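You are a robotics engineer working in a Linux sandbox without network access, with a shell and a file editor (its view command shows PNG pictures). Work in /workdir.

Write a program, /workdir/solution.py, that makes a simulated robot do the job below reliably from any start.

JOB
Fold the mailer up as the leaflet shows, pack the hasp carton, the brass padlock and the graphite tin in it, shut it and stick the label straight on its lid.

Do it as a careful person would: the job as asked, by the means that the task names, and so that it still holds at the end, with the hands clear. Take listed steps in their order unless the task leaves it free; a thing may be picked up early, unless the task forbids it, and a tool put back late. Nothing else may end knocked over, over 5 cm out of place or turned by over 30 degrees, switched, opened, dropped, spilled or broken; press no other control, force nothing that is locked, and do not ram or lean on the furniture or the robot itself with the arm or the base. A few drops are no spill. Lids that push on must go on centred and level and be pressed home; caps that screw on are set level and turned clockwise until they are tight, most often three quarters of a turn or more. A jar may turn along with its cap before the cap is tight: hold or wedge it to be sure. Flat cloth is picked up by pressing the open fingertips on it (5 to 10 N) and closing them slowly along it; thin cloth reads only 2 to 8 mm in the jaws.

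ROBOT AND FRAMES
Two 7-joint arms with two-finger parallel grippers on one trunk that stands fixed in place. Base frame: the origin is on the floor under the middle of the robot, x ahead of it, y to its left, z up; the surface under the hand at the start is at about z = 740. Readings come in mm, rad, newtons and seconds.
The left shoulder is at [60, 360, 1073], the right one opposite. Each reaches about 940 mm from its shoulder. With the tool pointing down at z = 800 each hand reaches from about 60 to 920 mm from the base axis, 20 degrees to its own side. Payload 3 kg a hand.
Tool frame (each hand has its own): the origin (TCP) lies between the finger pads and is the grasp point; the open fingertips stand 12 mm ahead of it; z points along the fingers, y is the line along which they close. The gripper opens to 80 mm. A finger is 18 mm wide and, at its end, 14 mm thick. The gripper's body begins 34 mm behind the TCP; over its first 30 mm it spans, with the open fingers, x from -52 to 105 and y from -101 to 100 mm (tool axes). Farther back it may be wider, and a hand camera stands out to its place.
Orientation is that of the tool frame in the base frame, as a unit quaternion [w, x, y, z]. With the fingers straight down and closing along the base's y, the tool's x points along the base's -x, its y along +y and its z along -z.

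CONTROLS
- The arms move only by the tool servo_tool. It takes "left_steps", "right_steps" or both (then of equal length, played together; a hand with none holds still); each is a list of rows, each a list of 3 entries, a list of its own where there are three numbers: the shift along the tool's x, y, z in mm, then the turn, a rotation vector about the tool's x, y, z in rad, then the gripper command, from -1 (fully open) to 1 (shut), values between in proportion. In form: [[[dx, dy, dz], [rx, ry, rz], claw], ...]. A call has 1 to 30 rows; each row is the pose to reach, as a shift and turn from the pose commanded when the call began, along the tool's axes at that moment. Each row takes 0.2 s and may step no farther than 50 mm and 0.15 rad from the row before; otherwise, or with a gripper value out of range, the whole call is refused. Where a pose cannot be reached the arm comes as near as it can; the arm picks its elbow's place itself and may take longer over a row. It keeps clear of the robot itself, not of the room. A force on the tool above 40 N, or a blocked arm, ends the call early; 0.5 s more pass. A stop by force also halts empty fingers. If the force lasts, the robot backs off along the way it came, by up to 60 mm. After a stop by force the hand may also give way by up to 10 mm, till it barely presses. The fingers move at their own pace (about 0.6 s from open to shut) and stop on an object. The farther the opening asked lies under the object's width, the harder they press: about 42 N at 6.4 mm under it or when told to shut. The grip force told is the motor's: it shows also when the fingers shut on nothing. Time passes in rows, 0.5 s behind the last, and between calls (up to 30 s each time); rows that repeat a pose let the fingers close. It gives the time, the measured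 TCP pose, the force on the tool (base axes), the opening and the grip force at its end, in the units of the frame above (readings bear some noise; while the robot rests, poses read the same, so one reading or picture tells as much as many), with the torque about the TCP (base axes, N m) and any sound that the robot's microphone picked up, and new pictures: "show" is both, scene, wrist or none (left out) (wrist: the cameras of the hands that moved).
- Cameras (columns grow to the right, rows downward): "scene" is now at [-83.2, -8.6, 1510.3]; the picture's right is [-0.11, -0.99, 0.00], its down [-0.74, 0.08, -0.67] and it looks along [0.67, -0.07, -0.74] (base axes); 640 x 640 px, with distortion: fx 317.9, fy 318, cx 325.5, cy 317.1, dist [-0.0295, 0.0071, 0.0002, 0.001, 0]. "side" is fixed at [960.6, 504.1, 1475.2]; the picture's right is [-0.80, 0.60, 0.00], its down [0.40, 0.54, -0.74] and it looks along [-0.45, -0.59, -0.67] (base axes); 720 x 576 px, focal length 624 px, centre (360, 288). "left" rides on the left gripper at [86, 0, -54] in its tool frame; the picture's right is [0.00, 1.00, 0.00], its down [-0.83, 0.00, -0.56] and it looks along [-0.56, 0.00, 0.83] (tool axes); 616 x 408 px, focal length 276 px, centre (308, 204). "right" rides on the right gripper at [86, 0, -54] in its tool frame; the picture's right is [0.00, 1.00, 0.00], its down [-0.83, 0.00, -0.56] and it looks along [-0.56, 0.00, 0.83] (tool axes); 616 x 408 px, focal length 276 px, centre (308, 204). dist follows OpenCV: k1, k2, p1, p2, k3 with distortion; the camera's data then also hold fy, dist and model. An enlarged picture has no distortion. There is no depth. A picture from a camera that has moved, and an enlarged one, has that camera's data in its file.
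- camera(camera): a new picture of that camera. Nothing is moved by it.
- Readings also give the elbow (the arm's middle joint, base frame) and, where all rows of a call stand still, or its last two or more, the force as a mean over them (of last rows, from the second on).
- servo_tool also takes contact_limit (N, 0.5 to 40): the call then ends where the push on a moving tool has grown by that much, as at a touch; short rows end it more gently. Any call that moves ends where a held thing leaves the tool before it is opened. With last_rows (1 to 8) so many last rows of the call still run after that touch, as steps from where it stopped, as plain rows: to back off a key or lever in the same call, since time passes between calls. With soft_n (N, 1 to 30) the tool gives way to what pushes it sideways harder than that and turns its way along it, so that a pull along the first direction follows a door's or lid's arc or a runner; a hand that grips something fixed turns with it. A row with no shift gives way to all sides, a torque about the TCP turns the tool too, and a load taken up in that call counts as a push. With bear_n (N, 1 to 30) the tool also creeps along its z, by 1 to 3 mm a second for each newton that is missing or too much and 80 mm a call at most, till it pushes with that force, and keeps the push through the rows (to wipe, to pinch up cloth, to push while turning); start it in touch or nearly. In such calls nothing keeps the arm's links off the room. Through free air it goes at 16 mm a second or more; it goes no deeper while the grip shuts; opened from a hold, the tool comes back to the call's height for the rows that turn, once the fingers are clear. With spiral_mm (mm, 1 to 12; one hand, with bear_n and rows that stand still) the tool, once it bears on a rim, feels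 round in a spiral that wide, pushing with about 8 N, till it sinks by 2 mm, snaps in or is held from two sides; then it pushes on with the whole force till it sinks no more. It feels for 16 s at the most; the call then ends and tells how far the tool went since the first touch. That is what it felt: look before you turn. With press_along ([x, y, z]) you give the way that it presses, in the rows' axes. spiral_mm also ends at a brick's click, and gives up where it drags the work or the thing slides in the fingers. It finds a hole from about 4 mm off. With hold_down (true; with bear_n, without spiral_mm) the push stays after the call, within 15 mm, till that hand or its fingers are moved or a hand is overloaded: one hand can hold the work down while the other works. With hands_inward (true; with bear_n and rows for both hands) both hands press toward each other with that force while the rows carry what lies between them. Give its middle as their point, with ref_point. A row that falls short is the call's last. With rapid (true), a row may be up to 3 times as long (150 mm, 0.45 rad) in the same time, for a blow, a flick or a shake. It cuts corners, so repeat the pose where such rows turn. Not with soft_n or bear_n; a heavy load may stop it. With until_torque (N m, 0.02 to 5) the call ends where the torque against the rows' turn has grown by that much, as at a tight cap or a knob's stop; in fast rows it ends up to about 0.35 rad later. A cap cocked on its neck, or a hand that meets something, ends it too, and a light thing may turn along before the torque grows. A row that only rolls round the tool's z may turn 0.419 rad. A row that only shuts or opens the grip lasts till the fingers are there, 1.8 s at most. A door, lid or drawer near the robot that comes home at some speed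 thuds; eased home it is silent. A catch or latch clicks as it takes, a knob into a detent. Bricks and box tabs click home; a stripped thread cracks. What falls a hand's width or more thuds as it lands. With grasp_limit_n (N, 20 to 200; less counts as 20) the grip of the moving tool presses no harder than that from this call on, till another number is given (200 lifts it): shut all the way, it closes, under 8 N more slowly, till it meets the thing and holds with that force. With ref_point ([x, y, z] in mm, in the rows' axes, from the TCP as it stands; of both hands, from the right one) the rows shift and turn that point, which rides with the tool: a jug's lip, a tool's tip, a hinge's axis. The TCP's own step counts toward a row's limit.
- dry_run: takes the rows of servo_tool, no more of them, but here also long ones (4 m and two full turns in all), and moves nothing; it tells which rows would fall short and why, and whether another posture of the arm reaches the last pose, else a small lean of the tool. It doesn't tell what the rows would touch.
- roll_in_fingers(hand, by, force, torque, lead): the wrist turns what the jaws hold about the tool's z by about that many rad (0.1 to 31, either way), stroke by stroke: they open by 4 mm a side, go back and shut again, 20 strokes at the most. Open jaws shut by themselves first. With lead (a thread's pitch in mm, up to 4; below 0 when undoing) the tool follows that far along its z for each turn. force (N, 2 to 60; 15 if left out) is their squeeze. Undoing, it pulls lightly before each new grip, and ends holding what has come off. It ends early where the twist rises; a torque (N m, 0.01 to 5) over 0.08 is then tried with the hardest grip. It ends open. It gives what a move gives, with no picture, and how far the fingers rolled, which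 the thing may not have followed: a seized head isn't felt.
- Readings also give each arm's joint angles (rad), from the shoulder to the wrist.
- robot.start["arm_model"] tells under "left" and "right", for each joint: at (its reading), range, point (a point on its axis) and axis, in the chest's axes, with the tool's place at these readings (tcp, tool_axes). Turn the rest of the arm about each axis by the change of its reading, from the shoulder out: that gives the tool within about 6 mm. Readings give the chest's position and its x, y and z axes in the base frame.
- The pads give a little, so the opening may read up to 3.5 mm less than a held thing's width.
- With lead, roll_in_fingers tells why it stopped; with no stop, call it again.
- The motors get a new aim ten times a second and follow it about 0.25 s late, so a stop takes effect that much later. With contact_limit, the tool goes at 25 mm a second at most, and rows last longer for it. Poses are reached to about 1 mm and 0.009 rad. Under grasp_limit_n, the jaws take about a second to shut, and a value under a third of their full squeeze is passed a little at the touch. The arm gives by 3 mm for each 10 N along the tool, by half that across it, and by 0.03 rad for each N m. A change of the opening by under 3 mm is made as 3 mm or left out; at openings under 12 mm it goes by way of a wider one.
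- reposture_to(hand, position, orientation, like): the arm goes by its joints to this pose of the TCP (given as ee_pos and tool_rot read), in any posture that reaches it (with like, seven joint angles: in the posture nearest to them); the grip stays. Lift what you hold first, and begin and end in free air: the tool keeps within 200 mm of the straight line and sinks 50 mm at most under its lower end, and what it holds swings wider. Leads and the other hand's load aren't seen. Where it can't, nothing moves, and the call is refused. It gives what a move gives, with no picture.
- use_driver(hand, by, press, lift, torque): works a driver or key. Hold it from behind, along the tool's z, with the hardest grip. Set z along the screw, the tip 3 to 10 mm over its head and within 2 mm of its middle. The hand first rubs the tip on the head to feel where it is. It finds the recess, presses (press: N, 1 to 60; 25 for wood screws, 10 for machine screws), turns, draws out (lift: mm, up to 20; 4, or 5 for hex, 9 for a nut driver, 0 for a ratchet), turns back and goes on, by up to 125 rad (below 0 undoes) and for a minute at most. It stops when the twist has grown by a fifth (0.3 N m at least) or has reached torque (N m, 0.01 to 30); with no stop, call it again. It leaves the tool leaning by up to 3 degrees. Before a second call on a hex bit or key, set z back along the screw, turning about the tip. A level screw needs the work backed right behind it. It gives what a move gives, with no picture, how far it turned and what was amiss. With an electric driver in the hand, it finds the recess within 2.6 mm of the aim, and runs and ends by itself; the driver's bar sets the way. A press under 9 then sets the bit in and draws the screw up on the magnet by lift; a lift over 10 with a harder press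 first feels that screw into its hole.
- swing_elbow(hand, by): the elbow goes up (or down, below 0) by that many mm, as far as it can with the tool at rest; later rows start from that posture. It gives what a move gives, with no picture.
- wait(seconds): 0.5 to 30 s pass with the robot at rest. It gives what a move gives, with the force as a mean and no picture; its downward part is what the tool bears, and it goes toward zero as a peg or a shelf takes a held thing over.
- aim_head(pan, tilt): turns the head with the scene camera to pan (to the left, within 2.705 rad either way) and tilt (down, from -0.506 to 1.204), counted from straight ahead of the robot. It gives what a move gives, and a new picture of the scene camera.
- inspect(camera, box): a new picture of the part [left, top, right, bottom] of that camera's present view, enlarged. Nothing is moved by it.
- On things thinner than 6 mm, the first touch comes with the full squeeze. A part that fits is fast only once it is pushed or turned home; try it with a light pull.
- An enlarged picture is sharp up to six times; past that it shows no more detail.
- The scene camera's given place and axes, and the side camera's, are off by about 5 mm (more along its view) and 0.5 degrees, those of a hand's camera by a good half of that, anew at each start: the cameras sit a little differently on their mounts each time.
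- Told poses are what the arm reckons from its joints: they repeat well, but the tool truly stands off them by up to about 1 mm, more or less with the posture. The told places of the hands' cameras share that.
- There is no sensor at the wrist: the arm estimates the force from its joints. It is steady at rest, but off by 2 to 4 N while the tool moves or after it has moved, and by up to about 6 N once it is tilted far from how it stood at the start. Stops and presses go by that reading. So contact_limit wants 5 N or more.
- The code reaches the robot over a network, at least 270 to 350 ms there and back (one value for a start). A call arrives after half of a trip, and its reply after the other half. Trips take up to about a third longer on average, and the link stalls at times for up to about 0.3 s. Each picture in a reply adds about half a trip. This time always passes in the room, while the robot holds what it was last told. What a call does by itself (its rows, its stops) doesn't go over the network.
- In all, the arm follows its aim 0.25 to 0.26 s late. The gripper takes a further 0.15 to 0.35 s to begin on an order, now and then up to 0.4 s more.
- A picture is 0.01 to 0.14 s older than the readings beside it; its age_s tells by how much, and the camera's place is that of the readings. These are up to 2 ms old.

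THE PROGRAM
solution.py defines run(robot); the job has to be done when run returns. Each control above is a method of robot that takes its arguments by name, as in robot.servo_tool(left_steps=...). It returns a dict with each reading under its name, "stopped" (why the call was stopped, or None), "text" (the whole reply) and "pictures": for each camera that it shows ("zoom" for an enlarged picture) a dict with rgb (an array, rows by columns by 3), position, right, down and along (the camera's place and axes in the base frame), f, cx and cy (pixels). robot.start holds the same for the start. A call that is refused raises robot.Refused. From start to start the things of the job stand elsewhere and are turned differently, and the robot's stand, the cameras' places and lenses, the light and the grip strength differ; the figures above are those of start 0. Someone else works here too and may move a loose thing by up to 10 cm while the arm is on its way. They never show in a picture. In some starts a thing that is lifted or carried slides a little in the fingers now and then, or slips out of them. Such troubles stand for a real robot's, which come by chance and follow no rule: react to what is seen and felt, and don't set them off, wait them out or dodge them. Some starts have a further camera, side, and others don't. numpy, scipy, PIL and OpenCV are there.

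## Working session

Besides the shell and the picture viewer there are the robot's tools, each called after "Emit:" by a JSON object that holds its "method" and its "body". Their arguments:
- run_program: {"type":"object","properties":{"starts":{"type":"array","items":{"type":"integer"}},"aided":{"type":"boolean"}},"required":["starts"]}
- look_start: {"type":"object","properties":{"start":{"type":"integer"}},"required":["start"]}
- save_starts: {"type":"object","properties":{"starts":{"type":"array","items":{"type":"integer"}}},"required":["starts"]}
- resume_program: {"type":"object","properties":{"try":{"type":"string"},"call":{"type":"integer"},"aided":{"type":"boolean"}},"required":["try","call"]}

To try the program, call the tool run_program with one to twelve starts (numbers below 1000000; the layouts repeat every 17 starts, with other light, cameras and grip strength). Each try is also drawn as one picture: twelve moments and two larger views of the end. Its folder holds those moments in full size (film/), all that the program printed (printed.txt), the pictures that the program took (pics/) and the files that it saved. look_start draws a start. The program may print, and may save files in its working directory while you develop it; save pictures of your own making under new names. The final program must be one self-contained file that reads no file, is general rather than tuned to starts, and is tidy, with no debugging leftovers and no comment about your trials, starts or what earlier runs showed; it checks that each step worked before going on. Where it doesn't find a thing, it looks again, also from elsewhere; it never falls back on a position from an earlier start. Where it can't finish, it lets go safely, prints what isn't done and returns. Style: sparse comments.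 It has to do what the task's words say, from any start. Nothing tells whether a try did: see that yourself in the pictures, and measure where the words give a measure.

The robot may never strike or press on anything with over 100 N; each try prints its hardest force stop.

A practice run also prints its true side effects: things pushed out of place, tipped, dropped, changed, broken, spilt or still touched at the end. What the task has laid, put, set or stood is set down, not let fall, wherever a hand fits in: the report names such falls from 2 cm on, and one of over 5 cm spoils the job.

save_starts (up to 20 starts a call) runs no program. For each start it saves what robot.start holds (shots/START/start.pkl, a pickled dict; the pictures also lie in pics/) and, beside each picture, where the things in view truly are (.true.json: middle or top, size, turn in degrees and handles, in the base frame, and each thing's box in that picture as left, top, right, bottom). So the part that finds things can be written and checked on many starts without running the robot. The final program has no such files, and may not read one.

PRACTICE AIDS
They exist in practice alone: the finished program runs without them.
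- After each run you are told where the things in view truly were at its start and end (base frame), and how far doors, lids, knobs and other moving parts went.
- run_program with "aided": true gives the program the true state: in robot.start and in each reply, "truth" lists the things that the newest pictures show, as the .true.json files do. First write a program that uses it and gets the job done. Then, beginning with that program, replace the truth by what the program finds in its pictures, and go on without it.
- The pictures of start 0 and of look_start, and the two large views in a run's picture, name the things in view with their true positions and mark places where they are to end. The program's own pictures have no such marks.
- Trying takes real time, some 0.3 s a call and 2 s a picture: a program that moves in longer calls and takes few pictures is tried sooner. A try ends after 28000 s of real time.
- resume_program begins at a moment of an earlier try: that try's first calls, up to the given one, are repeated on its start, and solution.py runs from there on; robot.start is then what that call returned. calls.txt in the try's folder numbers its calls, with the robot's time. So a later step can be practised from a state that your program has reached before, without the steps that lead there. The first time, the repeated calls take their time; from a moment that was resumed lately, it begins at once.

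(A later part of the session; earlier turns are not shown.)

```bash
cd /workdir; ls; ls src; wc -l src/* *.py
```

```text
__pycache__
label.py
lg
lib0.py
model.py
mont
pics
runs
shots
shut.py
solution.py
src
stages.py
start0
tmp
a_base.py
  397 src/a_base.py
  117 label.py
  184 lib0.py
   99 model.py
  140 shut.py
    5 solution.py
  210 stages.py
 1152 total
```

```bash
cd /workdir; cat src/a_base.py
```

```text
"""Folds a mailer box, packs three things into it, shuts it and sticks a label on its lid.

Lengths are in mm and angles in degrees. The mailer's frame stands on the table under the middle
of its bottom, with u towards the lid's hinge and v to the left. A side is +1 (left) or -1 (right).
"""
from collections import namedtuple

import cv2
import numpy as np
from scipy.spatial import cKDTree
from scipy.spatial.transform import Rotation

TABLE = 740.0
LEFT, RIGHT = 1, -1
SIDES = (LEFT, RIGHT)
NAME = {LEFT: 'left', RIGHT: 'right'}
X, Y, Z = np.eye(3)
norm = np.linalg.norm


class Trouble(Exception):
    """A step did not work."""


# ---------------------------------------------------------------- geometry

def sind(a):
    return np.sin(np.radians(a))


def cosd(a):
    return np.cos(np.radians(a))


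def unit(v):
    return v / norm(v, axis=-1, keepdims=True)


def turn(v):
    """The rotation by a rotation vector in degrees."""
    return Rotation.from_rotvec(np.radians(v)).as_matrix()


def rotvec(R):
    return Rotation.from_matrix(R).as_rotvec()


def tool(camera, lean=0, towards=0):
    """Fingers down, the camera on the side of one azimuth, the hand leaning towards another."""
    return turn(lean * (cosd(towards) * Y - sind(towards) * X)) @ turn(camera * Z) @ np.diag([1.0, -1, -1])


def between(keys, parts):
    """The keys after the first, each way between two of them cut into parts."""
    keys = np.array(keys, float)
    return [a + (b - a) * (i + 1) / parts for a, b in zip(keys, keys[1:]) for i in range(parts)]


class Pose(namedtuple('Pose', 'p R gap')):
    def shifted(self, by):
        return self._replace(p=self.p + by)

    def opened(self, gap):
        return self._replace(gap=gap)


class Frame:
    def __init__(self, origin, axes):
        self.origin, self.axes = np.array(origin, float), axes

    @classmethod
    def flat(cls, place, yaw):
        return cls([place[0], place[1], TABLE], turn(yaw * Z))

    @property
    def yaw(self):
        return np.degrees(np.arctan2(self.axes[1, 0], self.axes[0, 0]))

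    def point(self, q):
        return self.origin + np.asarray(q, float) @ self.axes.T

    def local(self, p):
        return (np.asarray(p, float) - self.origin) @ self.axes

    def pose(self, q, R, gap, tip=(0, 0, 12)):
        """The pose that puts the tool's point tip at q."""
        R = self.axes @ R
        return Pose(self.point(q) - R @ np.asarray(tip, float), R, gap)

    def moved(self, by, yaw=0):
        return Frame(self.point(by), self.axes @ turn(yaw * Z))

    def towards(self, other, part):
        by = np.degrees(rotvec(other.axes @ self.axes.T))
        return Frame(self.origin + part * (other.origin - self.origin), turn(part * by) @ self.axes)

    def rolled(self, angle):
        """Tipped about a line on the table; a positive angle lifts the left side."""
        pivot, R = -140 * np.sign(angle) * Y, turn(angle * X)
        return Frame(self.point(pivot - R @ pivot), self.axes @ R)

    def distance(self, other):
        corners = [(u, v, 30) for u in (-56, 56) for v in (-93, 93)]
        return norm(self.point(corners) - other.point(corners), axis=1).max()


# ---------------------------------------------------------------- arms

class Chain:
    """The kinematics of one arm."""

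    def __init__(self, model, chest):
        self.zero = np.array(model['at'])
        self.low, self.high = np.array(model['range']).T
        self.points = np.array(model['point']) + chest
        self.axes = unit(np.array(model['axis']))
        self.tcp, self.tool = np.array(model['tcp']) + chest, np.array(model['tool_axes']).T

    def forward(self, q):
        R, t, points, axes = np.eye(3), np.zeros(3), [], []
        turns = Rotation.from_rotvec(self.axes * (q - self.zero)[:, None]).as_matrix()
        for p, a, Q in zip(self.points, self.axes, turns):
            points.append(R @ p + t)
            axes.append(R @ a)
            t, R = t + R @ (p - Q @ p), R @ Q
        return R @ self.tcp + t, R @ self.tool, np.array(points), np.array(axes)

    def solve(self, pose, q, rounds=40):
        """Joint angles for a pose, and how far they keep from their ends."""
        for i in range(rounds):
            p, R, points, axes = self.forward(q)
            error = np.r_[(pose.p - p) / 300, rotvec(pose.R @ R.T)]
            if i > 10 and error @ error < 1e-5:
                break
            J = np.c_[np.cross(axes, p - points) / 300, axes].T
            inverse = J.T @ np.linalg.inv(J @ J.T + 2e-3 * np.eye(6))
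            pull = -0.3 * ((2 * q - self.low - self.high) / (self.high - self.low)) ** 5
            pull[2] -= 0.05 * q[2]
            step = inverse @ error + (pull - inverse @ J @ pull) * (i < rounds - 10)
            q = np.clip(q + step * min(1, 0.35 / np.abs(step).max()), self.low, self.high)
        return q, np.minimum(q - self.low, self.high - q).min() - 5 * norm(error)

    def posture(self, way):
        """The posture for a way's first pose from which the whole way is best in reach."""
        best = (-np.inf, None)
        for twist in (0, -1.5, 1.5):
            for roll in (-2.8, -1.0, 1.0):
                first, least = self.solve(way[0], np.array([0, 0.3, 0, 2.0, twist, 0.9, roll]), 60)
                q, cost = first, 0.12 * abs(first[4])
                for pose in way[1:]:
                    if min(least, 0.5) - cost < best[0]:
                        break
                    q, margin = self.solve(pose, q)
                    least = min(least, margin)
                best = max(best, (min(least, 0.5) - cost, first), key=lambda b: b[0])
        return best


class Arms:
    """Moves both hands through poses given in the base frame."""

    def __init__(self, robot):
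        self.robot, self.readings, self.clicks = robot, robot.start, 0
        chest = np.array(robot.start['chest position'])
        self.chains = {s: Chain(robot.start['arm_model'][NAME[s]], chest) for s in SIDES}
        self.aim = {s: self.pose(s) for s in SIDES}

    def call(self, name, **arguments):
        try:
            reply = getattr(self.robot, name)(**arguments)
        except self.robot.Refused as reason:
            raise Trouble(f'{name} was refused: {reason}')
        if 'left_ee_pos' in reply:
            self.readings = reply
        self.clicks += sum(line.count('click') for line in reply['text'].split('\n') if line.startswith('heard'))
        return reply

    def wait(self, seconds):
        self.call('wait', seconds=seconds)

    def width(self, s):
        return self.readings[NAME[s] + '_gripper_width']

    def force(self, s):
        return np.array(self.readings[NAME[s] + '_ft_force'])

    def pose(self, s):
        w, x, y, z = self.readings[NAME[s] + '_tool_rot']
        R = Rotation.from_quat([x, y, z, w]).as_matrix()
        return Pose(np.array(self.readings[NAME[s] + '_ee_pos']), R, min(80, self.width(s)))

    def rows(self, s, way, step):
        rows, last = [], self.aim[s]
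        for pose in way:
            by = np.degrees(rotvec(last.R.T @ pose.R))
            n = int(max(1, np.ceil(norm(pose.p - last.p) / step - 1e-6), np.ceil(norm(by) / 8)))
            rows += [Pose(last.p + (pose.p - last.p) * k, last.R @ turn(by * k), pose.gap)
                     for k in np.arange(1, n + 1) / n]
            last = pose
        return rows

    def move(self, ways, step=35, carrying=False, **options):
        """Plays the hands' ways together. False where a touch or the loss of a load ended them early."""
        plan = {s: self.rows(s, way, step) for s, way in ways.items()}
        count = max(map(len, plan.values()))
        plan = {s: rows + rows[-1:] * (count - len(rows)) for s, rows in plan.items()}
        done = 0
        while done < count:
            steps = {}
            for s, rows in plan.items():
                p, R, _ = self.aim[s]
                steps[NAME[s] + '_steps'] = [[((row.p - p) @ R).tolist(), rotvec(R.T @ row.R).tolist(),
                                              float(1 - row.gap / 40)] for row in rows[done:done + 30]]
            reply = self.call('servo_tool', **steps, **options)
            stopped = reply['stopped']
            done = min(count, done + (int(stopped.split('row ')[1].split()[0].strip(':,')) if stopped else 30))
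            for s, rows in plan.items():
                wanted, reached = rows[done - 1], self.pose(s).opened(rows[done - 1].gap)
                short = any(key.startswith(NAME[s] + ' hand out of reach') for key in reply)
                self.aim[s] = reached if short or stopped else wanted
                if short and not stopped and norm(reached.p - wanted.p) > 12:
                    raise Trouble(f'the {NAME[s]} hand fell short of a pose')
            if stopped and 'held thing' in stopped and not carrying:
                return self.move({s: rows[done:] or rows[-1:] for s, rows in plan.items()}, step, **options)
            if stopped and ('held thing' in stopped or 'as much as was asked' in stopped):
                return False
            if stopped:
                raise Trouble(stopped)
        return True

    def set_gap(self, s, gap, **options):
        self.move({s: [self.aim[s].opened(gap)] * 3}, **options)

    def swing(self, s, way):
        """Goes by the joints to a way's first pose, in a posture that suits the rest of it."""
        x, y, z, w = Rotation.from_matrix(way[0].R).as_quat()
        reply = self.call('reposture_to', hand=NAME[s], position=way[0].p.tolist(), orientation=[w, x, y, z],
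                          like=self.chains[s].posture(way)[1].tolist())
        self.aim[s] = self.pose(s).opened(self.aim[s].gap)
        if reply['stopped']:
            raise Trouble(reply['stopped'])


# ---------------------------------------------------------------- the mailer's shape

def mirrored(half):
    return half + [(a, -b) for a, b in half[::-1]]


EAR = [(0, 3.3), (48, 3.8), (52, 8), (52, 41.3), (27.5, 55), (0, 56.3)]
WING = [(0, 2.3), (7.5, 3.6), (16, 7.2), (24.5, 14), (32.7, 24), (41, 35), (49, 48), (49, 85), (0, 101.5)]
FLAP = mirrored([(0, 77.5), (32, 77.5), (42, 73.5), (49, 64.5), (51, 54)])
FOLDS = ['front', 'back', 'lid', 'flap'] + [(name, s) for s in SIDES for name in (
    'front ear', 'back ear', 'wing', 'outer', 'top', 'inner')]


def panels(shape):
    """For the fold angles in shape: each panel's corners on both faces, and its axes."""
    found = []

    def add(angle, hinge, out, along, inner, outline):
        out, inner = out * cosd(angle) + inner * sind(angle), inner * cosd(angle) - out * sind(angle)
        middle = hinge + np.array(outline) @ [out, along]
        found.append((np.r_[middle + 1.5 * inner, middle - 1.5 * inner], np.c_[out, along, inner]))
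        return hinge, out, inner

    add(0, 1.5 * Z, X, Y, Z, mirrored([(-56.5, 93.3), (56.5, 93.3)]))
    front = add(shape['front'], 1.5 * Z - 56.5 * X, -X, Y, Z, mirrored([(0, 90), (58.3, 90)]))
    back = add(shape['back'], 1.5 * Z + 56.5 * X, X, Y, Z, mirrored([(0, 90), (57.9, 90)]))
    lid = add(shape['lid'], back[0] + 57.9 * back[1], back[1], Y, back[2], mirrored([(0, 82), (109.4, 82)]))
    add(shape['flap'], lid[0] + 109.4 * lid[1], lid[1], Y, lid[2], FLAP)
    for s in SIDES:
        for name, (hinge, out, inner), half, outline in (
                ('front ear', front, 90, EAR), ('back ear', back, 90, EAR), ('wing', lid, 82, WING)):
            add(shape[name, s], hinge + half * s * Y, s * Y, out, inner, outline)
        hinge, out, inner = 1.5 * Z + 93.3 * s * Y, s * Y, Z
        for name, length, near, far in (('outer', 57.9, 58, 58.2), ('top', 7, 54, 54), ('inner', 56.6, 54, 51)):
            hinge, out, inner = add(shape[name, s], hinge, out, X, inner, mirrored([(0, near), (length, far)]))
            hinge = hinge + length * out
    return found


# ---------------------------------------------------------------- poses of the hands on the mailer

def sided(s, camera, back, out):
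    """The tool on side s, leaning back and outwards; the camera's azimuth as on the right side."""
    return tool(-s * camera, np.hypot(back, out), np.degrees(np.arctan2(s * out, back)))


def behind_side(F, s, u, z):
    """Shut fingers at the edge of a flat side wall. The right hand leans away from the label feeder."""
    return F.pose([u, 167 * s, z], tool(90 * s, 25 * (s == RIGHT), 90), 0, (-5.7 * (s == RIGHT), 0, 12))


def on_bottom(F, z):
    return F.pose([25, -10, z], tool(180, 40, 0), 80, (-7, 0, 11))


def under_front(F, u, z, v=32):
    return F.pose([u, v, z], tool(0, 35, 180), 80, (8.7, 46.6, 12))


def against_front(F, angle):
    return under_front(F, -56.5 - 48 * cosd(angle) - 1.5 * sind(angle), 1.5 + 48 * sind(angle) - 1.5 * cosd(angle))


def on_front(F, s, v, gap, wall=90, up=0, lean=0):
    M = turn((wall - 90) * Y)
    return F.pose([-56.5, v, 1.5 + up] + 47 * M @ Z, M @ tool(90 * s, lean, 90 * s), gap, (0, 0, 0))


def on_wing(F, back, lid, gap, out=0, du=0):
    M = turn(-lid * Y)
    hinge = np.array([56.5 + 57.9 * cosd(back) + du, 0, 1.5 + 57.9 * sind(back)])
    return F.pose(hinge + M @ [64, 112 + out, 0], M @ turn(-30 * Z) @ tool(180, 90, 90), gap, (0, 0, 0))


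def ear_point(s, end, wall, angle, radius, height, off):
    up, inner = end * cosd(wall) * X + sind(wall) * Z, cosd(wall) * Z - end * sind(wall) * X
    out = s * Y
    return (np.array([56.5 * end, 90 * s, 1.5]) + height * up + radius * (out * cosd(angle) + inner * sind(angle))
            - off * (inner * cosd(angle) - out * sind(angle)))


def at_back_ear(F, s, angle, off=None, up=0, radius=42):
    k = angle / 150
    off = np.interp(angle, [0, 40, 150], [19, 12, 12.5]) if off is None else off
    return F.pose(ear_point(s, 1, 80 + 4 * k, angle, radius, 34 + up, off),
                  sided(s, 217 - 60 * k, -2 - 14 * k, 46 - 27 * k), 0, (0, -6.6 * s, 6))


def at_front_ear(F, s, angle, off=13, up=0):
    return F.pose(ear_point(s, -1, 90, angle, 40, 35 + up, off), sided(s, 140, 4, 8), 80, (0, -46.6 * s, 6))


def under_side(F, s, angle, radius, lean, gap=20):
    return F.pose([0, s * (93.3 + radius * cosd(angle)), 1.5 + radius * sind(angle)],
                  sided(s, 180, 0, lean), gap, (0, -s * (gap / 2 + 13.3), 12))


def astride_side(F, s, v, z, gap, lean):
    """The outer finger's inner edge at v and z, the other finger inside the box."""
    return F.pose([0, s * v, z], sided(s, 180, 0, lean), gap, (0, s * gap / 2, 12))


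def over_ears(F, z, gap, u=0, out=0):
    return F.pose([u, 92 + out, z], tool(-90, 84, 90), gap, (-8.7, 0, 4.5))


def ray(angle):
    return sind(angle) * Z - cosd(angle) * X


def lid_point(lift, along, out=0):
    """A point of the lid, which stands lift degrees above shut."""
    return np.array([56.5, 0, 59.4]) + along * ray(lift) + out * ray(lift + 90)


def flap_point(lift, flap, along, out=0):
    return lid_point(lift, 109.4) + along * ray(lift - flap) + out * ray(lift - flap + 90)


def on_flap(F, s, lift, flap, gap, back=0):
    R = turn((lift - flap - 90) * Y) @ tool(90 * s, 20, 90 * s)
    return F.pose(flap_point(lift, flap, 40) + 42 * s * Y, R, gap, (0, 0, back))


def behind_wing(F, s, lift, angle, off=0):
    k = np.clip((angle - 80) / 20, 0, 1)
    radius = np.interp(angle, [0, 90, 160], [36, 44, 40]) - 13.3 * k * np.clip((150 - angle) / 50, 0, 1)
    q = (lid_point(lift, 74, (1.5 + off) * cosd(angle) - radius * sind(angle))
         + s * Y * (82 + radius * cosd(angle) + (1.5 + off) * sind(angle)))
    R = turn((lift - 92) * Y) @ tool(-90 * s, 70, 90 * s)
    return F.pose(q, R, 60, (6, np.sign(R[0, 1]) * (30 + 13.3 * k), 12))


def over_corner(F, lift, flap, lean=None, off=0):
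    """The front finger on the flap and, unless a lean is given, the back finger on the lid."""
    q = flap_point(lift, flap, 30, 1.5 + off)
    if lean is None:
        lean = lift + np.degrees(np.arcsin((q - lid_point(lift, 0, 1.5)) @ ray(lift + 90) / 40))
    R = turn(lean * Y) @ tool(90)
    k = np.clip((lift - flap - lean) / 15 + 0.5, 0, 1)
    return F.pose(q, R, 40, (0, -np.sign(R[0, 1]) * (20 + 13.3 * k), 12))


def behind_box(F, du=0, dz=0, dv=0):
    return F.pose([59 + du, dv, 46 + dz], tool(0, 38, 0), 50, (-6, 0, 11.7))


def at_label(L, y, z, gap):
    """The right hand at the near right corner of a label whose frame is L."""
    return L.pose([-17.5, y, z], tool(180, 55, -90), gap)


def on_label(L, x, z, y=26):
    return L.pose([x, y, z], tool(90, 35, 90), 0, (6, 0, 11.7))
```

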